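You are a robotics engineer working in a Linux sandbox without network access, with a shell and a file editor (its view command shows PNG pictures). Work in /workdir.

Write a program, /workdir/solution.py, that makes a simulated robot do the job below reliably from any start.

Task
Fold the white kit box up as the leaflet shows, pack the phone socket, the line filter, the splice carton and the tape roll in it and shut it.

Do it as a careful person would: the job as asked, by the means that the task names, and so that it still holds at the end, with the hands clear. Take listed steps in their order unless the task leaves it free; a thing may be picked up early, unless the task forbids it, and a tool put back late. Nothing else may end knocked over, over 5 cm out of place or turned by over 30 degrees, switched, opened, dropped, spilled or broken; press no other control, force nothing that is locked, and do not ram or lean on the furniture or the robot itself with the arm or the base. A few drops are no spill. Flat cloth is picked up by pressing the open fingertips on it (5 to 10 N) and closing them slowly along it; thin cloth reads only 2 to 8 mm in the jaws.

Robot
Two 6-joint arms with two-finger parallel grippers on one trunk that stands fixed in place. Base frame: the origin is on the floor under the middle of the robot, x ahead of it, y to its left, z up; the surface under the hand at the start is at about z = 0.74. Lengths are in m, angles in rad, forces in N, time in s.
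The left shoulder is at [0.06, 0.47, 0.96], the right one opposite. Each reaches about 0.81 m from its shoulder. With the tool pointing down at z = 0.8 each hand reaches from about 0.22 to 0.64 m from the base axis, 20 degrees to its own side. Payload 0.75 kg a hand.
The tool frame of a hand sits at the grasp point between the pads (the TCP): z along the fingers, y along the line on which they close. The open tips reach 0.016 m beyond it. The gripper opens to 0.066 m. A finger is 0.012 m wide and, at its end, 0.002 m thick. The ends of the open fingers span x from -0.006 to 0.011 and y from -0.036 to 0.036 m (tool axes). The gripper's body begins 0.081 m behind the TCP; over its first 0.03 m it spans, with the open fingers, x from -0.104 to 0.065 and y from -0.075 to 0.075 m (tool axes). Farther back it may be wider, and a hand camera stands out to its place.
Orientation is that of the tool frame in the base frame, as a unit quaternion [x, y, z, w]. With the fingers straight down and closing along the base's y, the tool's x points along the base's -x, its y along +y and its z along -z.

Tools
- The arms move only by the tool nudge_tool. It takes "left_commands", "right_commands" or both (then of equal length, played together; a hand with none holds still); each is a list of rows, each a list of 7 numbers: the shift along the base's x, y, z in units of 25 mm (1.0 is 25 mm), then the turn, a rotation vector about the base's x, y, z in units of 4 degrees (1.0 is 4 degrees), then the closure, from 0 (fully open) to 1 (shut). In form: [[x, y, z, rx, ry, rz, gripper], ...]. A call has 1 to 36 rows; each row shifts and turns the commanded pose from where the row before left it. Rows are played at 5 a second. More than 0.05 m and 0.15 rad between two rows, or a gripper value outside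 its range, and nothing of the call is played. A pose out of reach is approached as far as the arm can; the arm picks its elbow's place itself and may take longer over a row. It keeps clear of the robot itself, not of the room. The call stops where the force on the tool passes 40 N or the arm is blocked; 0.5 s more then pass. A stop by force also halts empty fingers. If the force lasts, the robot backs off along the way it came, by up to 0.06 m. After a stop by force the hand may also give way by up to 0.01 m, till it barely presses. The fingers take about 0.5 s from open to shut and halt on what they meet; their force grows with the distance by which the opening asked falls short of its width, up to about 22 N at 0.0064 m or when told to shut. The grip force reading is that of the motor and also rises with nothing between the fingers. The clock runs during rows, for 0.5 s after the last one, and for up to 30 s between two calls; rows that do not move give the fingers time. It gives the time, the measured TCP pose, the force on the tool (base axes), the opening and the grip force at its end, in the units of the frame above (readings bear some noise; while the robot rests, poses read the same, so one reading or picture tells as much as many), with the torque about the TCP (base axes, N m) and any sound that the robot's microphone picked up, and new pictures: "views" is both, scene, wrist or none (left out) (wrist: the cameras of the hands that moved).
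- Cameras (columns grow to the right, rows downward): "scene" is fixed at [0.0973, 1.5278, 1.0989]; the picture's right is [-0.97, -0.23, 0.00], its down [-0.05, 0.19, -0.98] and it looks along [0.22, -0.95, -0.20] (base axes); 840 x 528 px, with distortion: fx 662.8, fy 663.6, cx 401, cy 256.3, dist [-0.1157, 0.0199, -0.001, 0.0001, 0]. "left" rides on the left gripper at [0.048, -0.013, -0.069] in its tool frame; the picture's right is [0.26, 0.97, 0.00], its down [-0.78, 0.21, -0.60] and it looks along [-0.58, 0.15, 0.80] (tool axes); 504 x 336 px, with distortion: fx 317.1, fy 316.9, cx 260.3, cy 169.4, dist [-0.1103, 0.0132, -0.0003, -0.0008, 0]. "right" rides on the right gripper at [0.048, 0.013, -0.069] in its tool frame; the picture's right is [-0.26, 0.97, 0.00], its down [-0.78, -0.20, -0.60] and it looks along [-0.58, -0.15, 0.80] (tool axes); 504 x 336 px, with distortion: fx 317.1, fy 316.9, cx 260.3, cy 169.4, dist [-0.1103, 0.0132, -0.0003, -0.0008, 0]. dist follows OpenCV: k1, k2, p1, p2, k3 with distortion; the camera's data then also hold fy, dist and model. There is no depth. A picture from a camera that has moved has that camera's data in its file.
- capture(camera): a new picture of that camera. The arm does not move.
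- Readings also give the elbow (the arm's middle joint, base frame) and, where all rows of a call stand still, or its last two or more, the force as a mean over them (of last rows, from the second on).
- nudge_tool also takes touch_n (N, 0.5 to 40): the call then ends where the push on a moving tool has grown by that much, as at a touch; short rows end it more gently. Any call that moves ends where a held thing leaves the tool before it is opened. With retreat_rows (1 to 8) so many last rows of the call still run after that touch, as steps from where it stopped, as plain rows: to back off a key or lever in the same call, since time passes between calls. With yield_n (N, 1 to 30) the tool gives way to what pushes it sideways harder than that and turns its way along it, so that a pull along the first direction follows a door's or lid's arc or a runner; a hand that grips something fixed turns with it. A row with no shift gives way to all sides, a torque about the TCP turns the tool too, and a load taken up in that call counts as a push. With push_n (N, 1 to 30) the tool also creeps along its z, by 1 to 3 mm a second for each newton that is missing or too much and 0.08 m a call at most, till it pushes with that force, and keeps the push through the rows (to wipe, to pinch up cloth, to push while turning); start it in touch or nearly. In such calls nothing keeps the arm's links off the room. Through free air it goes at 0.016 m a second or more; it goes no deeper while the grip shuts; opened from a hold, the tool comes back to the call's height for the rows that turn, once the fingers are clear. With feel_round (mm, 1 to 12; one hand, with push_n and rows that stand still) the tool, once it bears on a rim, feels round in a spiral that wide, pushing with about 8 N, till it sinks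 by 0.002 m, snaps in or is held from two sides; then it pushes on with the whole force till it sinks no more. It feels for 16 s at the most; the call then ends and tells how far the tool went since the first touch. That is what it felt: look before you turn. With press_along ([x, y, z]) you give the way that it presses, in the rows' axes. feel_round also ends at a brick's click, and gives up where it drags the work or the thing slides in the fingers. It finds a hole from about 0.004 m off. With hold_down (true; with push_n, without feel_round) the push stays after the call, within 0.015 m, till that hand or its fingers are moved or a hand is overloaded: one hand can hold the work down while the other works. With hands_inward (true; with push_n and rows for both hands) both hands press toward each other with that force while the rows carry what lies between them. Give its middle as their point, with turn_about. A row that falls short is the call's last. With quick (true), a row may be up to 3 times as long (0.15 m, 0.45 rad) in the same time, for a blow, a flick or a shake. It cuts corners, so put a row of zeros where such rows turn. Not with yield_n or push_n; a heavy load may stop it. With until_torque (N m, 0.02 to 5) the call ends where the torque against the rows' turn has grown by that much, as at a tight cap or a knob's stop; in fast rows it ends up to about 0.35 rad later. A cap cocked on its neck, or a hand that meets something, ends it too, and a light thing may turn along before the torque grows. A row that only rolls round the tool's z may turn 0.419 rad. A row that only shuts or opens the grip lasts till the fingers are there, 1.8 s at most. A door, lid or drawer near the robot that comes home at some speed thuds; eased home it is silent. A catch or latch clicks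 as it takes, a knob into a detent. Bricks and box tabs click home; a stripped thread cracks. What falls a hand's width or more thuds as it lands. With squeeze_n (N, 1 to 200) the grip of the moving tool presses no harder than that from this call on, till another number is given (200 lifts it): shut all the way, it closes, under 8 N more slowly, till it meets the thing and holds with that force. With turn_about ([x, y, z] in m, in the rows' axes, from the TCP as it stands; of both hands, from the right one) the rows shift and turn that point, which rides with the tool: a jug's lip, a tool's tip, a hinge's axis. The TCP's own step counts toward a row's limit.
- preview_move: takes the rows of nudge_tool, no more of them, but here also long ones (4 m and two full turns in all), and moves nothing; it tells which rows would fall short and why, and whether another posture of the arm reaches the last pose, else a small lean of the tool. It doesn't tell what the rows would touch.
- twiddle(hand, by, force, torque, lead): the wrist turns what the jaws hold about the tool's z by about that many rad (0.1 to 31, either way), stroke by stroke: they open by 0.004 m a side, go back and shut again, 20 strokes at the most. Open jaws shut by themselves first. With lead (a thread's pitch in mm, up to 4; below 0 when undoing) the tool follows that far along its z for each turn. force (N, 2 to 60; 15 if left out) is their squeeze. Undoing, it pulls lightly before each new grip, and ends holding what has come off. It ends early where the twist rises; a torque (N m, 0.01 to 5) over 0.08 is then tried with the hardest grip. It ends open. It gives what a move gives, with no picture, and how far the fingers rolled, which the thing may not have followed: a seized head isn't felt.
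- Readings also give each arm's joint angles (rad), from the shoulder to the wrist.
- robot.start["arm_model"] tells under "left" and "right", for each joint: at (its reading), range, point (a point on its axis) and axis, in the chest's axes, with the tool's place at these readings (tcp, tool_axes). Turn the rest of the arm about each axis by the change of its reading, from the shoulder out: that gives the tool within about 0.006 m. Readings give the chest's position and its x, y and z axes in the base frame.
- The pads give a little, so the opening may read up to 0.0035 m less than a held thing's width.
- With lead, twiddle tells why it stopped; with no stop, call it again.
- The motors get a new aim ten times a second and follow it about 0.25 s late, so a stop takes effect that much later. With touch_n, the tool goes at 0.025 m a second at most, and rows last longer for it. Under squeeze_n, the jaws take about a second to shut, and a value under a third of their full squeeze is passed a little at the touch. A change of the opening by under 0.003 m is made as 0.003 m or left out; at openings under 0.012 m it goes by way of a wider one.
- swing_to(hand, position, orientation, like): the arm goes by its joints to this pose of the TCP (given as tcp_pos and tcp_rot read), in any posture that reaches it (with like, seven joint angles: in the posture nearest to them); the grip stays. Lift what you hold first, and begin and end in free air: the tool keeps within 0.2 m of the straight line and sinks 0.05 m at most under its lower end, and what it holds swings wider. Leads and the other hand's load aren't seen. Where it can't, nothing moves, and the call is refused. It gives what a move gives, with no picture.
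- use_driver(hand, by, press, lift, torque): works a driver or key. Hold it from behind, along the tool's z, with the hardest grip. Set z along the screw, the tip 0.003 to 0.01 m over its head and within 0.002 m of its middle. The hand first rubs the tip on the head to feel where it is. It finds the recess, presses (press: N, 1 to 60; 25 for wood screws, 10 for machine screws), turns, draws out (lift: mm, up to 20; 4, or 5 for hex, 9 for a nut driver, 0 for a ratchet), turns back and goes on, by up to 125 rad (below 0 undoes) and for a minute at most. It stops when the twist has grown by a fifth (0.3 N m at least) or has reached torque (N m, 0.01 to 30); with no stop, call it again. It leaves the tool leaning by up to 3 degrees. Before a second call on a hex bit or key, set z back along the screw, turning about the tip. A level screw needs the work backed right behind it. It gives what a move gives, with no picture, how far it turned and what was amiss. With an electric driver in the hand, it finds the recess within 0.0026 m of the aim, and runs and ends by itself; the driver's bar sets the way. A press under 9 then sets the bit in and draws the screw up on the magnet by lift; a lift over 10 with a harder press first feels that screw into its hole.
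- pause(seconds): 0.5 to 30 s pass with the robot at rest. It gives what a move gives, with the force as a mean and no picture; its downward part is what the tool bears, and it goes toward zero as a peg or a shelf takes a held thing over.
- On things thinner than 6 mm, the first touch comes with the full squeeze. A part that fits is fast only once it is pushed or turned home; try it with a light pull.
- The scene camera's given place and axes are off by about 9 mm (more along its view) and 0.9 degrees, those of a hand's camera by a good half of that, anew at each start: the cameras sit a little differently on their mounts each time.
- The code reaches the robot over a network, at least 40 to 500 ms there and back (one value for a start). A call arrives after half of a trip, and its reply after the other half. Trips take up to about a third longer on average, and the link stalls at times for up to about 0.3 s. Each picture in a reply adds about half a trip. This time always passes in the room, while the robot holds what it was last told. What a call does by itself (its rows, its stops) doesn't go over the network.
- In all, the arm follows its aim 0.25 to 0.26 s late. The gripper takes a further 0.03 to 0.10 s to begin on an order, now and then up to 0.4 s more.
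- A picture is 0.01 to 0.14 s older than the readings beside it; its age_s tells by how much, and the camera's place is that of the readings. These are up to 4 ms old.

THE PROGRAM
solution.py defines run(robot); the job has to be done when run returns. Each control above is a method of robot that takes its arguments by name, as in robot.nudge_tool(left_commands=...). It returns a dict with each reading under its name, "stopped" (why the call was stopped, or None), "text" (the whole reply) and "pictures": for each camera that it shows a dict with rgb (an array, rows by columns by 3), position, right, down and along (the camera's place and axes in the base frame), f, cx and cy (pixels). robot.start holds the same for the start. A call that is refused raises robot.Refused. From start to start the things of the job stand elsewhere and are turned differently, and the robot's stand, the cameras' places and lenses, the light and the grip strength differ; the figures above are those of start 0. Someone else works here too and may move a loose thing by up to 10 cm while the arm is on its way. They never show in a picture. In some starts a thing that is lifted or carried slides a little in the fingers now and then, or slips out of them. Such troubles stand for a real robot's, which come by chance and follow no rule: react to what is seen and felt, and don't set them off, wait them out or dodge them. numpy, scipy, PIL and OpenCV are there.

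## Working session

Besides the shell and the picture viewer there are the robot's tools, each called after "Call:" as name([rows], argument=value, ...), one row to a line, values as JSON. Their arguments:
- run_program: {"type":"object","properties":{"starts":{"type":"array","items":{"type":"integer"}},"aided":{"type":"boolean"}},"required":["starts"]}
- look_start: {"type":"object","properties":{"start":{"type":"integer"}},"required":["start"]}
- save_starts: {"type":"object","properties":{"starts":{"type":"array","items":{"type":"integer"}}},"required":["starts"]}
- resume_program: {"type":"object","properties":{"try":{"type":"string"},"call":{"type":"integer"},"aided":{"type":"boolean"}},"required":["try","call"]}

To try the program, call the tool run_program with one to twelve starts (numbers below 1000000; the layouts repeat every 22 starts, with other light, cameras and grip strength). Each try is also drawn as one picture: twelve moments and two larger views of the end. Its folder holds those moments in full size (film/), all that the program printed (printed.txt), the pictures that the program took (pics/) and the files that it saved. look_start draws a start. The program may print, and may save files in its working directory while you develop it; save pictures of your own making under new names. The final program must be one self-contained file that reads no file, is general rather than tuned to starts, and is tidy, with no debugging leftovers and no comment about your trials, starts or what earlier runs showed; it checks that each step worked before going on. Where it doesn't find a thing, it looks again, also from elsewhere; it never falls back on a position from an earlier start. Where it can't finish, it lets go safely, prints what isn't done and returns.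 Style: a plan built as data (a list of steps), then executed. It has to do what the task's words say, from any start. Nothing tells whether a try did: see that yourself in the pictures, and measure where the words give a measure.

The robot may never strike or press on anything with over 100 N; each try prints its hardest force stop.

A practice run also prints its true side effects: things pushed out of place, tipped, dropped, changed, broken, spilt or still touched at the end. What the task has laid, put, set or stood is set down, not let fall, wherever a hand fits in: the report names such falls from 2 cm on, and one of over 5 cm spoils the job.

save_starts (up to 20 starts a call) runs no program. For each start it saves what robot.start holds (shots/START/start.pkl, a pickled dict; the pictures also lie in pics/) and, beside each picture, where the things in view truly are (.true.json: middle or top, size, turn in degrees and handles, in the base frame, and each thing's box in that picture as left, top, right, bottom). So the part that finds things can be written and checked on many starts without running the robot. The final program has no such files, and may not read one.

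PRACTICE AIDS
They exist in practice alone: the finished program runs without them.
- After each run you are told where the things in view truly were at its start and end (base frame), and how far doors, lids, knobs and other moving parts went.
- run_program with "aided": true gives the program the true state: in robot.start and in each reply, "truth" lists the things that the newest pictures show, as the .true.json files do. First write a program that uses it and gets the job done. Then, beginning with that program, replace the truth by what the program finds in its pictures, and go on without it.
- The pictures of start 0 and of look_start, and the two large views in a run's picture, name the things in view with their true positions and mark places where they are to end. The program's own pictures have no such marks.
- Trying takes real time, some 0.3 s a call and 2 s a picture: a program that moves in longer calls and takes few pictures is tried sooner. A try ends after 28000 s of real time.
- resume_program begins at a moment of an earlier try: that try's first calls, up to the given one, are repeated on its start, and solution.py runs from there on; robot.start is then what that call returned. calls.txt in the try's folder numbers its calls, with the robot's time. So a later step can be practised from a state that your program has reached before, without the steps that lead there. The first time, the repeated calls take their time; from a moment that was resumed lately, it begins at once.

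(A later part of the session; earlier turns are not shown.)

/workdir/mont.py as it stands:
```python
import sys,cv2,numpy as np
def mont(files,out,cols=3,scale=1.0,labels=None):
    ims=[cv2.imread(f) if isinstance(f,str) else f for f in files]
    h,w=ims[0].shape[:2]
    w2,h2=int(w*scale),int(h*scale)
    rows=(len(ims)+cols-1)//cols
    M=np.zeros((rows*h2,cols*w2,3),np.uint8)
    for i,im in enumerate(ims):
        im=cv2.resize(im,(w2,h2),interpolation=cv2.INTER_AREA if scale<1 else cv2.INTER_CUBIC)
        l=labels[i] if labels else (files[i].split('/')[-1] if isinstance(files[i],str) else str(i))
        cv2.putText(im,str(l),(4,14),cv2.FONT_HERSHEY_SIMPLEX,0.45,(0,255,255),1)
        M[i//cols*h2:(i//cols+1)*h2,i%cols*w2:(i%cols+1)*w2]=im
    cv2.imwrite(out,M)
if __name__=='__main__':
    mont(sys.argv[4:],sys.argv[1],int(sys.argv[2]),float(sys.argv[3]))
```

Call:
run_program(starts=[0,1,2,3,4,5,6,7])

```text
start 0: the program ran to its end; ended at 25 s after 5 calls; force stops 0; side effects: none; picture: runs/030_start0/film.png
truly, at the start (base frame, m): white kit box middle [0.441, 0.353, 0.741], turned 50.0 degrees; phone socket middle [0.381, 0.015, 0.752], turned -127.0 degrees; white kit box inside top [0.44, 0.354, 0.742], turned 50.0 degrees; line filter middle [0.464, -0.051, 0.751], turned 79.0 degrees; splice carton middle [0.352, 0.113, 0.752], turned -99.0 degrees; tape roll middle [0.558, 0.056, 0.749], turned -12.0 degrees; white kit box left side middle [0.366, 0.263, 0.741], turned to -0.0 degrees (shut 90.0, open 0.0); white kit box front wall middle [0.534, 0.276, 0.741], turned to 0.0 degrees (shut 90.0, open 0.0); white kit box left front ear middle [0.46, 0.186, 0.741], turned to 0.0 degrees (shut 90.0, open 0.0);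 white kit box wall top middle [0.555, 0.258, 0.741], turned to -0.0 degrees (shut 90.0, open 0.0); white kit box back wall middle [0.348, 0.43, 0.741], turned to -0.1 degrees (shut 90.0, open 0.0); white kit box left back ear middle [0.274, 0.34, 0.741], turned to -0.0 degrees (shut 90.0, open 0.0); white kit box right side middle [0.516, 0.443, 0.741], turned to -0.0 degrees (shut 90.0, open 0.0); white kit box inner wall middle [0.577, 0.24, 0.741], turned to -0.0 degrees (shut 90.0, open 0.0); white kit box right front ear middle [0.609, 0.365, 0.741], turned to 0.0 degrees (shut 90.0, open 0.0); white kit box right back ear middle [0.423, 0.52, 0.741], turned to -0.0 degrees (shut 90.0, open 0.0)
truly, at the end (base frame, m): white kit box middle [0.441, 0.353, 0.741], turned 50.0 degrees; phone socket middle [0.381, 0.015, 0.752], turned -127.0 degrees; white kit box inside top [0.44, 0.354, 0.742], turned 50.0 degrees; line filter middle [0.464, -0.051, 0.751], turned 79.0 degrees; splice carton middle [0.352, 0.113, 0.752], turned -99.0 degrees; tape roll middle [0.558, 0.056, 0.749], turned -12.0 degrees; white kit box left side middle [0.366, 0.263, 0.741], turned to -0.0 degrees (shut 90.0, open 0.0); white kit box front wall middle [0.534, 0.276, 0.741], turned to 0.0 degrees (shut 90.0, open 0.0); white kit box left front ear middle [0.46, 0.186, 0.741], turned to 0.0 degrees (shut 90.0, open 0.0); white kit box wall top middle [0.555, 0.258, 0.741], turned to -0.0 degrees (shut 90.0, open 0.0); white kit box back wall middle [0.348, 0.43, 0.741], turned to -0.1 degrees (shut 90.0, open 0.0); white kit box left back ear middle [0.274, 0.34, 0.741], turned to -0.0 degrees (shut 90.0, open 0.0); white kit box right side middle [0.516, 0.443, 0.741], turned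 to -0.0 degrees (shut 90.0, open 0.0); white kit box inner wall middle [0.577, 0.24, 0.741], turned to -0.0 degrees (shut 90.0, open 0.0); white kit box right front ear middle [0.609, 0.365, 0.741], turned to 0.0 degrees (shut 90.0, open 0.0); white kit box right back ear middle [0.423, 0.52, 0.741], turned to -0.0 degrees (shut 90.0, open 0.0)
truly, parts that move: white kit box left side turns from 90 (shut) to 0 (open) degrees: -0 at the start, -0 to -0 on the way, -0 at the end; white kit box front wall turns from 90 (shut) to 0 (open) degrees: 0 at the start, 0 to 0 on the way, 0 at the end; white kit box left front ear turns from 90 (shut) to 0 (open) degrees: 0 at the start, 0 to 0 on the way, 0 at the end; white kit box wall top turns from 90 (shut) to 0 (open) degrees: -0 at the start, -0 to -0 on the way, -0 at the end; white kit box back wall turns from 90 (shut) to 0 (open) degrees: -0.1 at the start, -0.1 to -0.1 on the way, -0.1 at the end; white kit box left back ear turns from 90 (shut) to 0 (open) degrees: -0 at the start, -0 to -0 on the way, -0 at the end; white kit box right side turns from 90 (shut) to 0 (open) degrees: -0 at the start, -0 to -0 on the way, -0 at the end; white kit box inner wall turns from 90 (shut) to 0 (open) degrees: -0 at the start, -0 to -0 on the way, -0 at the end

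start 1: the program ran to its end; ended at 23 s after 5 calls; force stops 0; side effects: none; picture: runs/030_start1/film.png
truly, at the start (base frame, m): white kit box middle [0.35, 0.159, 0.741], turned 11.0 degrees; phone socket middle [0.456, -0.096, 0.752], turned -75.0 degrees; white kit box inside top [0.35, 0.16, 0.742], turned 11.0 degrees; line filter middle [0.557, -0.015, 0.751], turned 107.0 degrees; splice carton middle [0.31, -0.12, 0.752], turned 74.0 degrees; tape roll middle [0.549, -0.149, 0.749], turned -177.0 degrees; white kit box right side middle [0.465, 0.182, 0.741], turned to 0.0 degrees (shut 90.0, open 0.0); white kit box back wall middle [0.326, 0.277, 0.741], turned to -0.0 degrees (shut 90.0, open 0.0); white kit box right back ear middle [0.441, 0.299, 0.741], turned to 0.0 degrees (shut 90.0, open 0.0); white kit box front wall middle [0.374, 0.04, 0.741], turned to -0.0 degrees (shut 90.0, open 0.0); white kit box left side middle [0.235, 0.136, 0.741], turned to 0.0 degrees (shut 90.0, open 0.0); white kit box inner wall middle [0.385, -0.015, 0.741], turned to -0.0 degrees (shut 90.0, open 0.0); white kit box right front ear middle [0.489, 0.062, 0.741], turned to -0.0 degrees (shut 90.0, open 0.0); white kit box wall top middle [0.38, 0.012, 0.741], turned to -0.0 degrees (shut 90.0, open 0.0); white kit box left back ear middle [0.212, 0.253, 0.741], turned to 0.0 degrees (shut 90.0, open 0.0); white kit box left front ear middle [0.26, 0.017, 0.741], turned to -0.0 degrees (shut 90.0, open 0.0)
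truly, at the end (base frame, m): white kit box middle [0.35, 0.159, 0.741], turned 11.0 degrees; phone socket middle [0.456, -0.096, 0.752], turned -75.0 degrees; white kit box inside top [0.35, 0.16, 0.742], turned 11.0 degrees; line filter middle [0.557, -0.015, 0.751], turned 107.0 degrees; splice carton middle [0.31, -0.12, 0.752], turned 74.0 degrees; tape roll middle [0.549, -0.149, 0.749], turned -177.0 degrees; white kit box right side middle [0.465, 0.182, 0.741], turned to 0.0 degrees (shut 90.0, open 0.0); white kit box back wall middle [0.326, 0.277, 0.741], turned to -0.0 degrees (shut 90.0, open 0.0); white kit box right back ear middle [0.441, 0.299, 0.741], turned to 0.0 degrees (shut 90.0, open 0.0); white kit box front wall middle [0.374, 0.04, 0.741], turned to -0.0 degrees (shut 90.0, open 0.0); white kit box left side middle [0.235, 0.136, 0.741], turned to 0.0 degrees (shut 90.0, open 0.0); white kit box inner wall middle [0.385, -0.015, 0.741], turned to -0.0 degrees (shut 90.0, open 0.0); white kit box right front ear middle [0.489, 0.062, 0.741], turned to -0.0 degrees (shut 90.0, open 0.0); white kit box wall top middle [0.38, 0.012, 0.741], turned to -0.0 degrees (shut 90.0, open 0.0); white kit box left back ear middle [0.212, 0.253, 0.741], turned to 0.0 degrees (shut 90.0, open 0.0); white kit box left front ear middle [0.26, 0.017, 0.741], turned to -0.0 degrees (shut 90.0, open 0.0)
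truly, parts that move: white kit box right side turns from 90 (shut) to 0 (open) degrees: 0 at the start, 0 to 0 on the way, 0 at the end; white kit box back wall turns from 90 (shut) to 0 (open) degrees: -0 at the start, -0 to -0 on the way, -0 at the end; white kit box right back ear turns from 90 (shut) to 0 (open) degrees: 0 at the start, 0 to 0 on the way, 0 at the end; white kit box front wall turns from 90 (shut) to 0 (open) degrees: -0 at the start, -0 to -0 on the way, -0 at the end; white kit box left side turns from 90 (shut) to 0 (open) degrees: 0 at the start, 0 to 0 on the way, 0 at the end; white kit box inner wall turns from 90 (shut) to 0 (open) degrees: -0 at the start, -0 to -0 on the way, -0 at the end; white kit box right front ear turns from 90 (shut) to 0 (open) degrees: -0 at the start, -0 to -0 on the way, -0 at the end; white kit box wall top turns from 90 (shut) to 0 (open) degrees: -0 at the start, -0 to -0 on the way, -0 at the end

start 2: the program ran to its end; ended at 26 s after 5 calls; force stops 0; side effects: none; picture: runs/030_start2/film.png
truly, at the start (base frame, m): white kit box middle [0.411, 0.174, 0.741], turned 37.0 degrees; phone socket middle [0.328, -0.153, 0.752], turned -175.0 degrees; white kit box inside top [0.41, 0.175, 0.742], turned 37.0 degrees; line filter middle [0.454, -0.099, 0.751], turned 161.0 degrees; splice carton middle [0.603, -0.187, 0.752], turned -37.0 degrees; tape roll middle [0.553, -0.097, 0.749], turned -158.0 degrees; white kit box left side middle [0.317, 0.104, 0.741], turned to 0.0 degrees (shut 90.0, open 0.0); white kit box left front ear middle [0.389, 0.007, 0.741], turned to -0.0 degrees (shut 90.0, open 0.0); white kit box left back ear middle [0.246, 0.201, 0.741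], turned to 0.0 degrees (shut 90.0, open 0.0); white kit box front wall middle [0.483, 0.077, 0.741], turned to -0.0 degrees (shut 90.0, open 0.0); white kit box back wall middle [0.339, 0.271, 0.741], turned to -0.0 degrees (shut 90.0, open 0.0); white kit box wall top middle [0.5, 0.054, 0.741], turned to -0.0 degrees (shut 90.0, open 0.0); white kit box inner wall middle [0.516, 0.032, 0.741], turned to -0.0 degrees (shut 90.0, open 0.0); white kit box right side middle [0.505, 0.244, 0.741], turned to -0.0 degrees (shut 90.0, open 0.0); white kit box right front ear middle [0.577, 0.146, 0.741], turned to -0.0 degrees (shut 90.0, open 0.0); white kit box right back ear middle [0.433, 0.34, 0.741], turned to 0.0 degrees (shut 90.0, open 0.0)
truly, at the end (base frame, m): white kit box middle [0.411, 0.174, 0.741], turned 37.0 degrees; phone socket middle [0.328, -0.153, 0.752], turned -175.0 degrees; white kit box inside top [0.41, 0.175, 0.742], turned 37.0 degrees; line filter middle [0.454, -0.099, 0.751], turned 161.0 degrees; splice carton middle [0.603, -0.187, 0.752], turned -37.0 degrees; tape roll middle [0.553, -0.097, 0.749], turned -158.0 degrees; white kit box left side middle [0.317, 0.104, 0.741], turned to 0.0 degrees (shut 90.0, open 0.0); white kit box left front ear middle [0.389, 0.007, 0.741], turned to -0.0 degrees (shut 90.0, open 0.0); white kit box left back ear middle [0.246, 0.201, 0.741], turned to 0.0 degrees (shut 90.0, open 0.0); white kit box front wall middle [0.483, 0.077, 0.741], turned to -0.0 degrees (shut 90.0, open 0.0); white kit box back wall middle [0.339, 0.271, 0.741], turned to -0.0 degrees (shut 90.0, open 0.0); white kit box wall top middle [0.5, 0.054, 0.741], turned to -0.0 degrees (shut 90.0, open 0.0); white kit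 box inner wall middle [0.516, 0.032, 0.741], turned to -0.0 degrees (shut 90.0, open 0.0); white kit box right side middle [0.505, 0.244, 0.741], turned to -0.0 degrees (shut 90.0, open 0.0); white kit box right front ear middle [0.577, 0.146, 0.741], turned to -0.0 degrees (shut 90.0, open 0.0); white kit box right back ear middle [0.433, 0.34, 0.741], turned to 0.0 degrees (shut 90.0, open 0.0)
truly, parts that move: white kit box left side turns from 90 (shut) to 0 (open) degrees: 0 at the start, 0 to 0 on the way, 0 at the end; white kit box left front ear turns from 90 (shut) to 0 (open) degrees: -0 at the start, -0 to -0 on the way, -0 at the end; white kit box left back ear turns from 90 (shut) to 0 (open) degrees: 0 at the start, 0 to 0 on the way, 0 at the end; white kit box front wall turns from 90 (shut) to 0 (open) degrees: -0 at the start, -0 to -0 on the way, -0 at the end; white kit box back wall turns from 90 (shut) to 0 (open) degrees: -0 at the start, -0 to -0 on the way, -0 at the end; white kit box wall top turns from 90 (shut) to 0 (open) degrees: -0 at the start, -0 to -0 on the way, -0 at the end; white kit box inner wall turns from 90 (shut) to 0 (open) degrees: -0 at the start, -0 to -0 on the way, -0 at the end; white kit box right side turns from 90 (shut) to 0 (open) degrees: -0 at the start, -0 to -0 on the way, -0 at the end

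start 3: the program ran to its end; ended at 24 s after 5 calls; force stops 0; side effects: none; picture: runs/030_start3/film.png
truly, at the start (base frame, m): white kit box middle [0.48, 0.017, 0.741], turned 5.0 degrees; phone socket middle [0.362, -0.23, 0.752], turned -29.0 degrees; white kit box inside top [0.48, 0.018, 0.742], turned 5.0 degrees; line filter middle [0.44, -0.242, 0.751], turned -89.0 degrees; splice carton middle [0.613, -0.266, 0.752], turned -68.0 degrees; tape roll middle [0.515, -0.204, 0.751], turned 107.0 degrees; white kit box left side middle [0.364, 0.007, 0.741], turned to -0.0 degrees (shut 90.0, open 0.0); white kit box left back ear middle [0.354, 0.126, 0.741], turned to 0.0 degrees (shut 90.0, open 0.0); white kit box back wall middle [0.47, 0.137, 0.741], turned to 0.0 degrees (shut 90.0, open 0.0); white kit box left front ear middle [0.374, -0.114, 0.741], turned to -0.0 degrees (shut 90.0, open 0.0); white kit box left lid wing middle [0.351, 0.248, 0.741], turned to 0.0 degrees (shut 90.0, open 0.0); white kit box inner wall middle [0.496, -0.16, 0.741], turned to 0.0 degrees (shut 90.0, open 0.0); white kit box front wall middle [0.491, -0.104, 0.741], turned to 0.0 degrees (shut 90.0, open 0.0); white kit box wall top middle [0.493, -0.132, 0.741], turned to -0.0 degrees (shut 90.0, open 0.0); white kit box lid middle [0.46, 0.254, 0.741], turned to 0.0 degrees (shut 90.0, open 0.0); white kit box right side middle [0.597, 0.027, 0.741], turned to 0.0 degrees (shut 90.0, open 0.0)
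truly, at the end (base frame, m): white kit box middle [0.48, 0.017, 0.741], turned 5.0 degrees; phone socket middle [0.362, -0.23, 0.752], turned -29.0 degrees; white kit box inside top [0.48, 0.018, 0.742], turned 5.0 degrees; line filter middle [0.44, -0.242, 0.751], turned -89.0 degrees; splice carton middle [0.613, -0.266, 0.752], turned -68.0 degrees; tape roll middle [0.515, -0.204, 0.751], turned 107.0 degrees; white kit box left side middle [0.364, 0.007, 0.741], turned to -0.0 degrees (shut 90.0, open 0.0); white kit box left back ear middle [0.354, 0.126, 0.741], turned to 0.0 degrees (shut 90.0, open 0.0); white kit box back wall middle [0.47, 0.137, 0.741], turned to 0.0 degrees (shut 90.0, open 0.0); white kit box left front ear middle [0.374, -0.114, 0.741], turned to -0.0 degrees (shut 90.0, open 0.0); white kit box left lid wing middle [0.351, 0.248, 0.741], turned to 0.0 degrees (shut 90.0, open 0.0); white kit box inner wall middle [0.496, -0.16, 0.741], turned to 0.0 degrees (shut 90.0, open 0.0); white kit box front wall middle [0.491, -0.104, 0.741], turned to 0.0 degrees (shut 90.0, open 0.0); white kit box wall top middle [0.493, -0.132, 0.741], turned to -0.0 degrees (shut 90.0, open 0.0); white kit box lid middle [0.46, 0.254, 0.741], turned to 0.0 degrees (shut 90.0, open 0.0); white kit box right side middle [0.597, 0.027, 0.741], turned to 0.0 degrees (shut 90.0, open 0.0)
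truly, parts that move: white kit box left side turns from 90 (shut) to 0 (open) degrees: -0 at the start, -0 to -0 on the way, -0 at the end; white kit box left back ear turns from 90 (shut) to 0 (open) degrees: 0 at the start, 0 to 0 on the way, 0 at the end; white kit box back wall turns from 90 (shut) to 0 (open) degrees: 0 at the start, 0 to 0 on the way, 0 at the end; white kit box left front ear turns from 90 (shut) to 0 (open) degrees: -0 at the start, -0 to -0 on the way, -0 at the end; white kit box left lid wing turns from 90 (shut) to 0 (open) degrees: 0 at the start, 0 to 0 on the way, 0 at the end; white kit box inner wall turns from 90 (shut) to 0 (open) degrees: 0 at the start, 0 to 0 on the way, 0 at the end; white kit box front wall turns from 90 (shut) to 0 (open) degrees: 0 at the start, 0 to 0 on the way, 0 at the end; white kit box wall top turns from 90 (shut) to 0 (open) degrees: -0 at the start, -0 to -0 on the way, -0 at the end

start 4: the program ran to its end; ended at 24 s after 5 calls; force stops 0; side effects: none; picture: runs/030_start4/film.png
truly, at the start (base frame, m): white kit box middle [0.393, 0.123, 0.741], turned 7.0 degrees; phone socket middle [0.303, -0.153, 0.752], turned -78.0 degrees; white kit box inside top [0.393, 0.124, 0.742], turned 7.0 degrees; line filter middle [0.388, -0.164, 0.751], turned 77.0 degrees; splice carton middle [0.464, -0.142, 0.752], turned -90.0 degrees; tape roll middle [0.576, -0.137, 0.749], turned -141.0 degrees; white kit box back wall middle [0.378, 0.243, 0.741], turned to -0.0 degrees (shut 90.0, open 0.0); white kit box right side middle [0.509, 0.138, 0.741], turned to 0.0 degrees (shut 90.0, open 0.0); white kit box left side middle [0.277, 0.108, 0.741], turned to 0.0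 degrees (shut 90.0, open 0.0); white kit box right back ear middle [0.494, 0.257, 0.741], turned to 0.0 degrees (shut 90.0, open 0.0); white kit box left back ear middle [0.262, 0.228, 0.741], turned to 0.0 degrees (shut 90.0, open 0.0); white kit box front wall middle [0.408, 0.003, 0.741], turned to -0.0 degrees (shut 90.0, open 0.0); white kit box wall top middle [0.412, -0.025, 0.741], turned to -0.0 degrees (shut 90.0, open 0.0); white kit box right front ear middle [0.524, 0.017, 0.741], turned to -0.0 degrees (shut 90.0, open 0.0); white kit box left front ear middle [0.292, -0.012, 0.741], turned to -0.0 degrees (shut 90.0, open 0.0); white kit box lid middle [0.363, 0.359, 0.741], turned to 0.0 degrees (shut 90.0, open 0.0)
truly, at the end (base frame, m): white kit box middle [0.393, 0.123, 0.741], turned 7.0 degrees; phone socket middle [0.303, -0.153, 0.752], turned -78.0 degrees; white kit box inside top [0.393, 0.124, 0.742], turned 7.0 degrees; line filter middle [0.388, -0.164, 0.751], turned 77.0 degrees; splice carton middle [0.464, -0.142, 0.752], turned -90.0 degrees; tape roll middle [0.576, -0.137, 0.749], turned -141.0 degrees; white kit box back wall middle [0.378, 0.243, 0.741], turned to -0.0 degrees (shut 90.0, open 0.0); white kit box right side middle [0.509, 0.138, 0.741], turned to 0.0 degrees (shut 90.0, open 0.0); white kit box left side middle [0.277, 0.108, 0.741], turned to 0.0 degrees (shut 90.0, open 0.0); white kit box right back ear middle [0.494, 0.257, 0.741], turned to 0.0 degrees (shut 90.0, open 0.0); white kit box left back ear middle [0.262, 0.228, 0.741], turned to 0.0 degrees (shut 90.0, open 0.0); white kit box front wall middle [0.408, 0.003, 0.741], turned to -0.0 degrees (shut 90.0, open 0.0); white kit box wall top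 middle [0.412, -0.025, 0.741], turned to -0.0 degrees (shut 90.0, open 0.0); white kit box right front ear middle [0.524, 0.017, 0.741], turned to -0.0 degrees (shut 90.0, open 0.0); white kit box left front ear middle [0.292, -0.012, 0.741], turned to -0.0 degrees (shut 90.0, open 0.0); white kit box lid middle [0.363, 0.359, 0.741], turned to 0.0 degrees (shut 90.0, open 0.0)
truly, parts that move: white kit box back wall turns from 90 (shut) to 0 (open) degrees: -0 at the start, -0 to -0 on the way, -0 at the end; white kit box right side turns from 90 (shut) to 0 (open) degrees: 0 at the start, 0 to 0 on the way, 0 at the end; white kit box left side turns from 90 (shut) to 0 (open) degrees: 0 at the start, 0 to 0 on the way, 0 at the end; white kit box right back ear turns from 90 (shut) to 0 (open) degrees: 0 at the start, 0 to 0 on the way, 0 at the end; white kit box left back ear turns from 90 (shut) to 0 (open) degrees: 0 at the start, 0 to 0 on the way, 0 at the end; white kit box front wall turns from 90 (shut) to 0 (open) degrees: -0 at the start, -0 to -0 on the way, -0 at the end; white kit box wall top turns from 90 (shut) to 0 (open) degrees: -0 at the start, -0 to -0 on the way, -0 at the end; white kit box right front ear turns from 90 (shut) to 0 (open) degrees: -0 at the start, -0 to -0 on the way, -0 at the end

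start 5: the program ran to its end; ended at 25 s after 5 calls; force stops 0; side effects: none; picture: runs/030_start5/film.png
truly, at the start (base frame, m): white kit box middle [0.453, 0.145, 0.741], turned 34.0 degrees; phone socket middle [0.323, -0.104, 0.752], turned -93.0 degrees; white kit box inside top [0.453, 0.146, 0.742], turned 34.0 degrees; line filter middle [0.395, -0.134, 0.751], turned -83.0 degrees; splice carton middle [0.553, -0.151, 0.752], turned 166.0 degrees; tape roll middle [0.647, -0.081, 0.749], turned -137.0 degrees; white kit box left back ear middle [0.289, 0.178, 0.741], turned to 0.0 degrees (shut 90.0, open 0.0); white kit box left side middle [0.357, 0.079, 0.741], turned to 0.0 degrees (shut 90.0, open 0.0); white kit box back wall middle [0.385, 0.245, 0.741], turned to -0.0 degrees (shut 90.0, open 0.0); white kit box left lid wing middle [0.227, 0.283, 0.741], turned to 0.0 degrees (shut 90.0, open 0.0); white kit box left front ear middle [0.426, -0.021, 0.741], turned to -0.0 degrees (shut 90.0, open 0.0); white kit box lid middle [0.319, 0.341, 0.741], turned to 0.0 degrees (shut 90.0, open 0.0); white kit box front wall middle [0.522, 0.046, 0.741], turned to -0.0 degrees (shut 90.0, open 0.0); white kit box right back ear middle [0.482, 0.31, 0.741], turned to 0.0 degrees (shut 90.0, open 0.0); white kit box right side middle [0.55, 0.211, 0.741], turned to 0.0 degrees (shut 90.0, open 0.0); white kit box wall top middle [0.538, 0.022, 0.741], turned to -0.0 degrees (shut 90.0, open 0.0)
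truly, at the end (base frame, m): white kit box middle [0.453, 0.145, 0.741], turned 34.0 degrees; phone socket middle [0.323, -0.104, 0.752], turned -93.0 degrees; white kit box inside top [0.453, 0.146, 0.742], turned 34.0 degrees; line filter middle [0.395, -0.134, 0.751], turned -83.0 degrees; splice carton middle [0.553, -0.151, 0.752], turned 166.0 degrees; tape roll middle [0.647, -0.081, 0.749], turned -137.0 degrees; white kit box left back ear middle [0.289, 0.178, 0.741], turned to 0.0 degrees (shut 90.0, open 0.0); white kit box left side middle [0.357, 0.079, 0.741], turned to 0.0 degrees (shut 90.0, open 0.0); white kit box back wall middle [0.385, 0.245, 0.741], turned to -0.0 degrees (shut 90.0, open 0.0); white kit box left lid wing middle [0.227, 0.283, 0.741], turned to 0.0 degrees (shut 90.0, open 0.0); white kit box left front ear middle [0.426, -0.021, 0.741], turned to -0.0 degrees (shut 90.0, open 0.0); white kit box lid middle [0.319, 0.341, 0.741], turned to 0.0 degrees (shut 90.0, open 0.0); white kit box front wall middle [0.522, 0.046, 0.741], turned to -0.0 degrees (shut 90.0, open 0.0); white kit box right back ear middle [0.482, 0.31, 0.741], turned to 0.0 degrees (shut 90.0, open 0.0); white kit box right side middle [0.55, 0.211, 0.741], turned to 0.0 degrees (shut 90.0, open 0.0); white kit box wall top middle [0.538, 0.022, 0.741], turned to -0.0 degrees (shut 90.0, open 0.0)
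truly, parts that move: white kit box left back ear turns from 90 (shut) to 0 (open) degrees: 0 at the start, 0 to 0 on the way, 0 at the end; white kit box left side turns from 90 (shut) to 0 (open) degrees: 0 at the start, 0 to 0 on the way, 0 at the end; white kit box back wall turns from 90 (shut) to 0 (open) degrees: -0 at the start, -0 to -0 on the way, -0 at the end; white kit box left lid wing turns from 90 (shut) to 0 (open) degrees: 0 at the start, 0 to 0 on the way, 0 at the end; white kit box left front ear turns from 90 (shut) to 0 (open) degrees: -0 at the start, -0 to -0 on the way, -0 at the end; white kit box lid turns from 90 (shut) to 0 (open) degrees: 0 at the start, 0 to 0 on the way, 0 at the end; white kit box front wall turns from 90 (shut) to 0 (open) degrees: -0 at the start, -0 to -0 on the way, -0 at the end; white kit box right back ear turns from 90 (shut) to 0 (open) degrees: 0 at the start, 0 to 0 on the way, 0 at the end

start 6: the program ran to its end; ended at 24 s after 5 calls; force stops 0; side effects: none; picture: runs/030_start6/film.png
truly, at the start (base frame, m): white kit box middle [0.453, 0.129, 0.741], turned 18.0 degrees; phone socket middle [0.299, -0.13, 0.752], turned 124.0 degrees; white kit box inside top [0.452, 0.13, 0.742], turned 18.0 degrees; line filter middle [0.373, -0.137, 0.751], turned -89.0 degrees; splice carton middle [0.46, -0.155, 0.752], turned 2.0 degrees; tape roll middle [0.632, -0.13, 0.749], turned 70.0 degrees; white kit box left side middle [0.341, 0.092, 0.741], turned to 0.0 degrees (shut 90.0, open 0.0); white kit box left back ear middle [0.304, 0.206, 0.741], turned to 0.0 degrees (shut 90.0, open 0.0); white kit box left front ear middle [0.38, -0.023, 0.741], turned to -0.0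 degrees (shut 90.0, open 0.0); white kit box back wall middle [0.415, 0.243, 0.741], turned to -0.0 degrees (shut 90.0, open 0.0); white kit box front wall middle [0.49, 0.014, 0.741], turned to -0.0 degrees (shut 90.0, open 0.0); white kit box wall top middle [0.499, -0.013, 0.741], turned to -0.0 degrees (shut 90.0, open 0.0); white kit box left lid wing middle [0.274, 0.324, 0.741], turned to 0.0 degrees (shut 90.0, open 0.0); white kit box inner wall middle [0.508, -0.039, 0.741], turned to -0.0 degrees (shut 90.0, open 0.0); white kit box right side middle [0.564, 0.166, 0.741], turned to 0.0 degrees (shut 90.0, open 0.0); white kit box lid middle [0.378, 0.354, 0.741], turned to 0.0 degrees (shut 90.0, open 0.0)
truly, at the end (base frame, m): white kit box middle [0.453, 0.129, 0.741], turned 18.0 degrees; phone socket middle [0.299, -0.13, 0.752], turned 124.0 degrees; white kit box inside top [0.452, 0.13, 0.742], turned 18.0 degrees; line filter middle [0.373, -0.137, 0.751], turned -89.0 degrees; splice carton middle [0.46, -0.155, 0.752], turned 2.0 degrees; tape roll middle [0.632, -0.13, 0.749], turned 70.0 degrees; white kit box left side middle [0.341, 0.092, 0.741], turned to 0.0 degrees (shut 90.0, open 0.0); white kit box left back ear middle [0.304, 0.206, 0.741], turned to 0.0 degrees (shut 90.0, open 0.0); white kit box left front ear middle [0.38, -0.023, 0.741], turned to -0.0 degrees (shut 90.0, open 0.0); white kit box back wall middle [0.415, 0.243, 0.741], turned to -0.0 degrees (shut 90.0, open 0.0); white kit box front wall middle [0.49, 0.014, 0.741], turned to -0.0 degrees (shut 90.0, open 0.0); white kit box wall top middle [0.499, -0.013, 0.741], turned to -0.0 degrees (shut 90.0, open 0.0); white kit box left lid wing middle [0.274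, 0.324, 0.741], turned to 0.0 degrees (shut 90.0, open 0.0); white kit box inner wall middle [0.508, -0.039, 0.741], turned to -0.0 degrees (shut 90.0, open 0.0); white kit box right side middle [0.564, 0.166, 0.741], turned to 0.0 degrees (shut 90.0, open 0.0); white kit box lid middle [0.378, 0.354, 0.741], turned to 0.0 degrees (shut 90.0, open 0.0)
truly, parts that move: white kit box left side turns from 90 (shut) to 0 (open) degrees: 0 at the start, 0 to 0 on the way, 0 at the end; white kit box left back ear turns from 90 (shut) to 0 (open) degrees: 0 at the start, 0 to 0 on the way, 0 at the end; white kit box left front ear turns from 90 (shut) to 0 (open) degrees: -0 at the start, -0 to -0 on the way, -0 at the end; white kit box back wall turns from 90 (shut) to 0 (open) degrees: -0 at the start, -0 to -0 on the way, -0 at the end; white kit box front wall turns from 90 (shut) to 0 (open) degrees: -0 at the start, -0 to -0 on the way, -0 at the end; white kit box wall top turns from 90 (shut) to 0 (open) degrees: -0 at the start, -0 to -0 on the way, -0 at the end; white kit box left lid wing turns from 90 (shut) to 0 (open) degrees: 0 at the start, 0 to 0 on the way, 0 at the end; white kit box inner wall turns from 90 (shut) to 0 (open) degrees: -0 at the start, -0 to -0 on the way, -0 at the end

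start 7: the program ran to its end; ended at 24 s after 5 calls; force stops 0; side effects: none; picture: runs/030_start7/film.png
truly, at the start (base frame, m): white kit box middle [0.514, 0.222, 0.741], turned -15.0 degrees; phone socket middle [0.405, -0.055, 0.752], turned -1.0 degrees; white kit box inside top [0.514, 0.223, 0.742], turned -15.0 degrees; line filter middle [0.351, 0.026, 0.751], turned -33.0 degrees; splice carton middle [0.514, -0.051, 0.752], turned -98.0 degrees; tape roll middle [0.598, -0.104, 0.749], turned 145.0 degrees; white kit box left side middle [0.401, 0.253, 0.741], turned to -0.0 degrees (shut 90.0, open 0.0); white kit box left front ear middle [0.369, 0.136, 0.741], turned to 0.0 degrees (shut 90.0, open 0.0); white kit box front wall middle [0.482, 0.106, 0.741], turned to 0.0 degrees (shut 90.0, open 0.0); white kit box left back ear middle [0.433, 0.369, 0.741], turned to -0.0 degrees (shut 90.0, open 0.0); white kit box wall top middle [0.474, 0.078, 0.741], turned to -0.0 degrees (shut 90.0, open 0.0); white kit box inner wall middle [0.467, 0.051, 0.741], turned to -0.0 degrees (shut 90.0, open 0.0); white kit box back wall middle [0.546, 0.338, 0.741], turned to -0.1 degrees (shut 90.0, open 0.0); white kit box right side middle [0.627, 0.191, 0.741], turned to -0.0 degrees (shut 90.0, open 0.0); white kit box right front ear middle [0.594, 0.074, 0.741], turned to 0.0 degrees (shut 90.0, open 0.0); white kit box left lid wing middle [0.473, 0.484, 0.741], turned to 0.0 degrees (shut 90.0, open 0.0)
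truly, at the end (base frame, m): white kit box middle [0.514, 0.222, 0.741], turned -15.0 degrees; phone socket middle [0.405, -0.055, 0.752], turned -1.0 degrees; white kit box inside top [0.514, 0.223, 0.742], turned -15.0 degrees; line filter middle [0.351, 0.026, 0.751], turned -33.0 degrees; splice carton middle [0.514, -0.051, 0.752], turned -98.0 degrees; tape roll middle [0.598, -0.104, 0.749], turned 145.0 degrees; white kit box left side middle [0.401, 0.253, 0.741], turned to -0.0 degrees (shut 90.0, open 0.0); white kit box left front ear middle [0.369, 0.136, 0.741], turned to 0.0 degrees (shut 90.0, open 0.0); white kit box front wall middle [0.482, 0.106, 0.741], turned to 0.0 degrees (shut 90.0, open 0.0); white kit box left back ear middle [0.433, 0.369, 0.741], turned to -0.0 degrees (shut 90.0, open 0.0); white kit box wall top middle [0.474, 0.078, 0.741], turned to -0.0 degrees (shut 90.0, open 0.0); white kit box inner wall middle [0.467, 0.051, 0.741], turned to -0.0 degrees (shut 90.0, open 0.0); white kit box back wall middle [0.546, 0.338, 0.741], turned to -0.1 degrees (shut 90.0, open 0.0); white kit box right side middle [0.627, 0.191, 0.741], turned to -0.0 degrees (shut 90.0, open 0.0); white kit box right front ear middle [0.594, 0.074, 0.741], turned to 0.0 degrees (shut 90.0, open 0.0); white kit box left lid wing middle [0.473, 0.484, 0.741], turned to 0.0 degrees (shut 90.0, open 0.0)
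truly, parts that move: white kit box left side turns from 90 (shut) to 0 (open) degrees: -0 at the start, -0 to -0 on the way, -0 at the end; white kit box left front ear turns from 90 (shut) to 0 (open) degrees: 0 at the start, 0 to 0 on the way, 0 at the end; white kit box front wall turns from 90 (shut) to 0 (open) degrees: 0 at the start, 0 to 0 on the way, 0 at the end; white kit box left back ear turns from 90 (shut) to 0 (open) degrees: -0 at the start, -0 to -0 on the way, -0 at the end; white kit box wall top turns from 90 (shut) to 0 (open) degrees: -0 at the start, -0 to -0 on the way, -0 at the end; white kit box inner wall turns from 90 (shut) to 0 (open) degrees: -0 at the start, -0 to -0 on the way, -0 at the end; white kit box back wall turns from 90 (shut) to 0 (open) degrees: -0.1 at the start, -0.1 to -0.1 on the way, -0.1 at the end; white kit box right side turns from 90 (shut) to 0 (open) degrees: -0 at the start, -0 to -0 on the way, -0 at the end
```

```bash
cd /workdir && for d in runs/030*; do echo $d $(cat $d/out.txt); done
```

```text
runs/030_start0 09:40:25 2 09:40:54 25.0 3.8
runs/030_start1 09:40:23 2 09:40:52 26.2 2.8
runs/030_start2 09:39:49 2 09:40:23 29.9 4.3
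runs/030_start3 09:40:22 2 09:40:52 26.7 3.1
runs/030_start4 09:39:49 2 09:40:22 28.7 4.4
runs/030_start5 09:39:47 2 09:40:20 27.5 4.9
runs/030_start6 09:40:26 2 09:40:54 24.2 3.5
runs/030_start7 09:39:51 2 09:40:23 27.7 4.1
```

```bash
cd /workdir; sed -n '/^def pts/,/^E=np.zeros/p' an9.py; python3 - <<'E'
import pickle,numpy as np,json
for i in (0,5,13):
    d=pickle.load(open(f'shots/{i}/start.pkl','rb'))
    print(i,[ (j['point'],j['range']) for j in d['arm_model']['left']['joints']][:3] if 'joints' in d['arm_model']['left'] else d['arm_model']['left'], d['chest position'])
print(d.keys()); print({k:v for k,v in d['pictures']['left'].items() if k!='rgb'})
from mont import *
mont([cv2.imread(f'shots/{i}/pics/000_scene.png')[130:528,0:600] for i in (1,3,7,9,13,16)],'v/a.png',3,0.8,['1','3','7','9','13','16'])
E
```

```text
def pts(L,w):
    out=[]
    for s in(1,-1):
        for k,(a,b) in enumerate(L):
            for t in (np.linspace(.08,1,10) if k!=1 else np.linspace(.15,.85,6)): out.append([s,k,t])
    return np.array(out)
I=pts(L,0)
def P3(L,w,I):
    k=I[:,1].astype(int); P=L[k,0]*(1-I[:,2:3])+L[k,1]*I[:,2:3]; D=L[k,1]-L[k,0]
    P=P+[0,w*1000,0]; P[:,1]*=I[:,0]; D=D*np.c_[np.ones(len(I)),I[:,0],np.ones(len(I))]
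    C=np.c_[np.zeros(len(I)),(w*1000+3)*I[:,0],np.full(len(I),-5.)]
    return P/1000,D/1000,C/1000
def meas(p,T,L,w,rng):
    P,D,C=P3(L,w,I); u=proj(p,T,P); d=proj(p,T,P+D*0.01)-u; n=np.c_[d[:,1],-d[:,0]]; n/=np.linalg.norm(n,axis=1)[:,None]
    n*=np.sign(((u-proj(p,T,C))*n).sum(1))[:,None]
    ts=np.arange(-rng-1,rng+1.01,0.5); Q=(u[:,None]+n[:,None]*ts[None,:,None]).astype(np.float32)
    g=cv2.GaussianBlur(p['rgb'][...,0].astype(np.float32),(0,0),0.7)
    v=cv2.remap(g,Q[...,0],Q[...,1],cv2.INTER_LINEAR,borderMode=cv2.BORDER_REPLICATE)
    g=v[:,4:]-v[:,:-4]; i=np.clip(g.argmax(1),1,g.shape[1]-2); r=np.arange(len(g)); a,b,c=g[r,i-1],g[r,i],g[r,i+1]
    m=u+n*(ts[2+i]+0.5*np.clip(0.5*(a-c)/(a-2*b+c-1e-6),-1,1))[:,None]
    ok=(b>25)&(b>=a)&(b>=c)&(m[:,0]>3)&(m[:,0]<500)&(m[:,1]>3)&(m[:,1]<332)
    return I[ok],m[ok],n[ok]
E=np.zeros((len(G),6))
0 {'at': [0.40806, 0.18448, 0.0, 1.58616, 0.00017, 1.3933, 0.40492], 'range': [[-3.05433, 3.05433], [-1.81514, 1.22173], [0.0, 0.0], [0.03491, 3.10669], [-3.05433, 3.05433], [-1.8326, 2.19911], [-3.05433, 3.05433]], 'point': [[0.06, 0.47, -0.048], [0.06, 0.47, 0.0], [0.06, 0.47, 0.0], [0.1642, 0.4249, 0.284], [0.3442, 0.3472, 0.2443], [0.4341, 0.3083, 0.2244], [0.432, 0.3092, 0.1197]], 'axis': [[0.0, 0.0, -1.0], [0.3968, 0.9179, 0.0], [0.0, 0.0, 0.0], [0.3968, 0.9179, 0.0], [-0.8996, 0.3889, 0.1985], [0.3968, 0.9179, -0.0002], [0.0205, -0.0087, 0.9998]], 'slides': [False, False, False, False, False, False, False], 'tcp': [0.4301, 0.31, 0.0247], 'tool_axes': [[-0.9998, 0.0023, 0.0197], [0.0025, 1.0, 0.0086], [-0.0197, 0.0087, -0.9998]]} [0.0003, 0.0001, 0.96]
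5 {'at': [0.89692, 0.25377, 0.0, 1.44094, -0.00017, 1.46887, 0.89308], 'range': [[-3.05433, 3.05433], [-1.81514, 1.22173], [0.0, 0.0], [0.03491, 3.10669], [-3.05433, 3.05433], [-1.8326, 2.19911], [-3.05433, 3.05433]], 'point': [[0.06, 0.47, -0.048], [0.06, 0.47, 0.0], [0.06, 0.47, 0.0], [0.143, 0.3661, 0.2754], [0.2668, 0.211, 0.2507], [0.3287, 0.1335, 0.2383], [0.3273, 0.1353, 0.1336]], 'axis': [[0.0, 0.0, -1.0], [0.7814, 0.624, 0.0], [0.0, 0.0, 0.0], [0.7814, 0.624, 0.0], [-0.6192, 0.7754, 0.1237], [0.7814, 0.624, 0.0002], [0.0136, -0.0173, 0.9998]], 'slides': [False, False, False, False, False, False, False], 'tcp': [0.3261, 0.1369, 0.0386], 'tool_axes': [[-0.9999, 0.0029, 0.0129], [0.0032, 0.9998, 0.0173], [-0.0128, 0.0173, -0.9998]]} [0.0001, -0.0002, 0.9599]
13 {'at': [0.5983, 0.00785, 0.0, 1.50779, -0.0007, 1.64654, 0.59463], 'range': [[-3.05433, 3.05433], [-1.81514, 1.22173], [0.0, 0.0], [0.03491, 3.10669], [-3.05433, 3.05433], [-1.8326, 2.19911], [-3.05433, 3.05433]], 'point': [[0.06, 0.47, -0.048], [0.06, 0.47, 0.0], [0.06, 0.47, 0.0], [0.1112, 0.4351, 0.2995], [0.2762, 0.3226, 0.3105], [0.3587, 0.2664, 0.3161], [0.3569, 0.2677, 0.2113]], 'axis': [[0.0, 0.0, -1.0], [0.5632, 0.8263, 0.0], [0.0, 0.0, 0.0], [0.5632, 0.8263, 0.0], [-0.825, 0.5624, -0.0551], [0.5632, 0.8263, 0.0007], [0.0167, -0.0122, 0.9998]], 'slides': [False, False, False, False, False, False, False], 'tcp': [0.3554, 0.2689, 0.1164], 'tool_axes': [[-0.9999, 0.0028, 0.0159], [0.003, 0.9999, 0.0122], [-0.0159, 0.0122, -0.9998]]} [-0.0001, 0.0002, 0.9599]
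dict_keys(['stopped', 'text', 'time_s', 'left_tcp_pos', 'left_tcp_rot', 'left_force', 'left_ft_torque', 'left_opening', 'left_gripper_force', 'left_joint angles', 'left_elbow', 'right_tcp_pos', 'right_tcp_rot', 'right_force', 'right_ft_torque', 'right_opening', 'right_gripper_force', 'right_joint angles', 'right_elbow', 'chest position', 'chest axes', 'pictures', 'arm_model'])
{'position': array([0.3092, 0.2556, 1.1461]), 'right': array([-0.2526,  0.9674,  0.0167]), 'down': array([0.7866, 0.1953, 0.5858]), 'along': array([ 0.5634,  0.1611, -0.8103]), 'f': 317.1, 'cx': 260.3, 'cy': 169.4, 'fy': 316.9, 'dist': array([-0.1103,  0.0132, -0.0003, -0.0008,  0.    ]), 'model': 'radial', 'age_s': 0.043}
```

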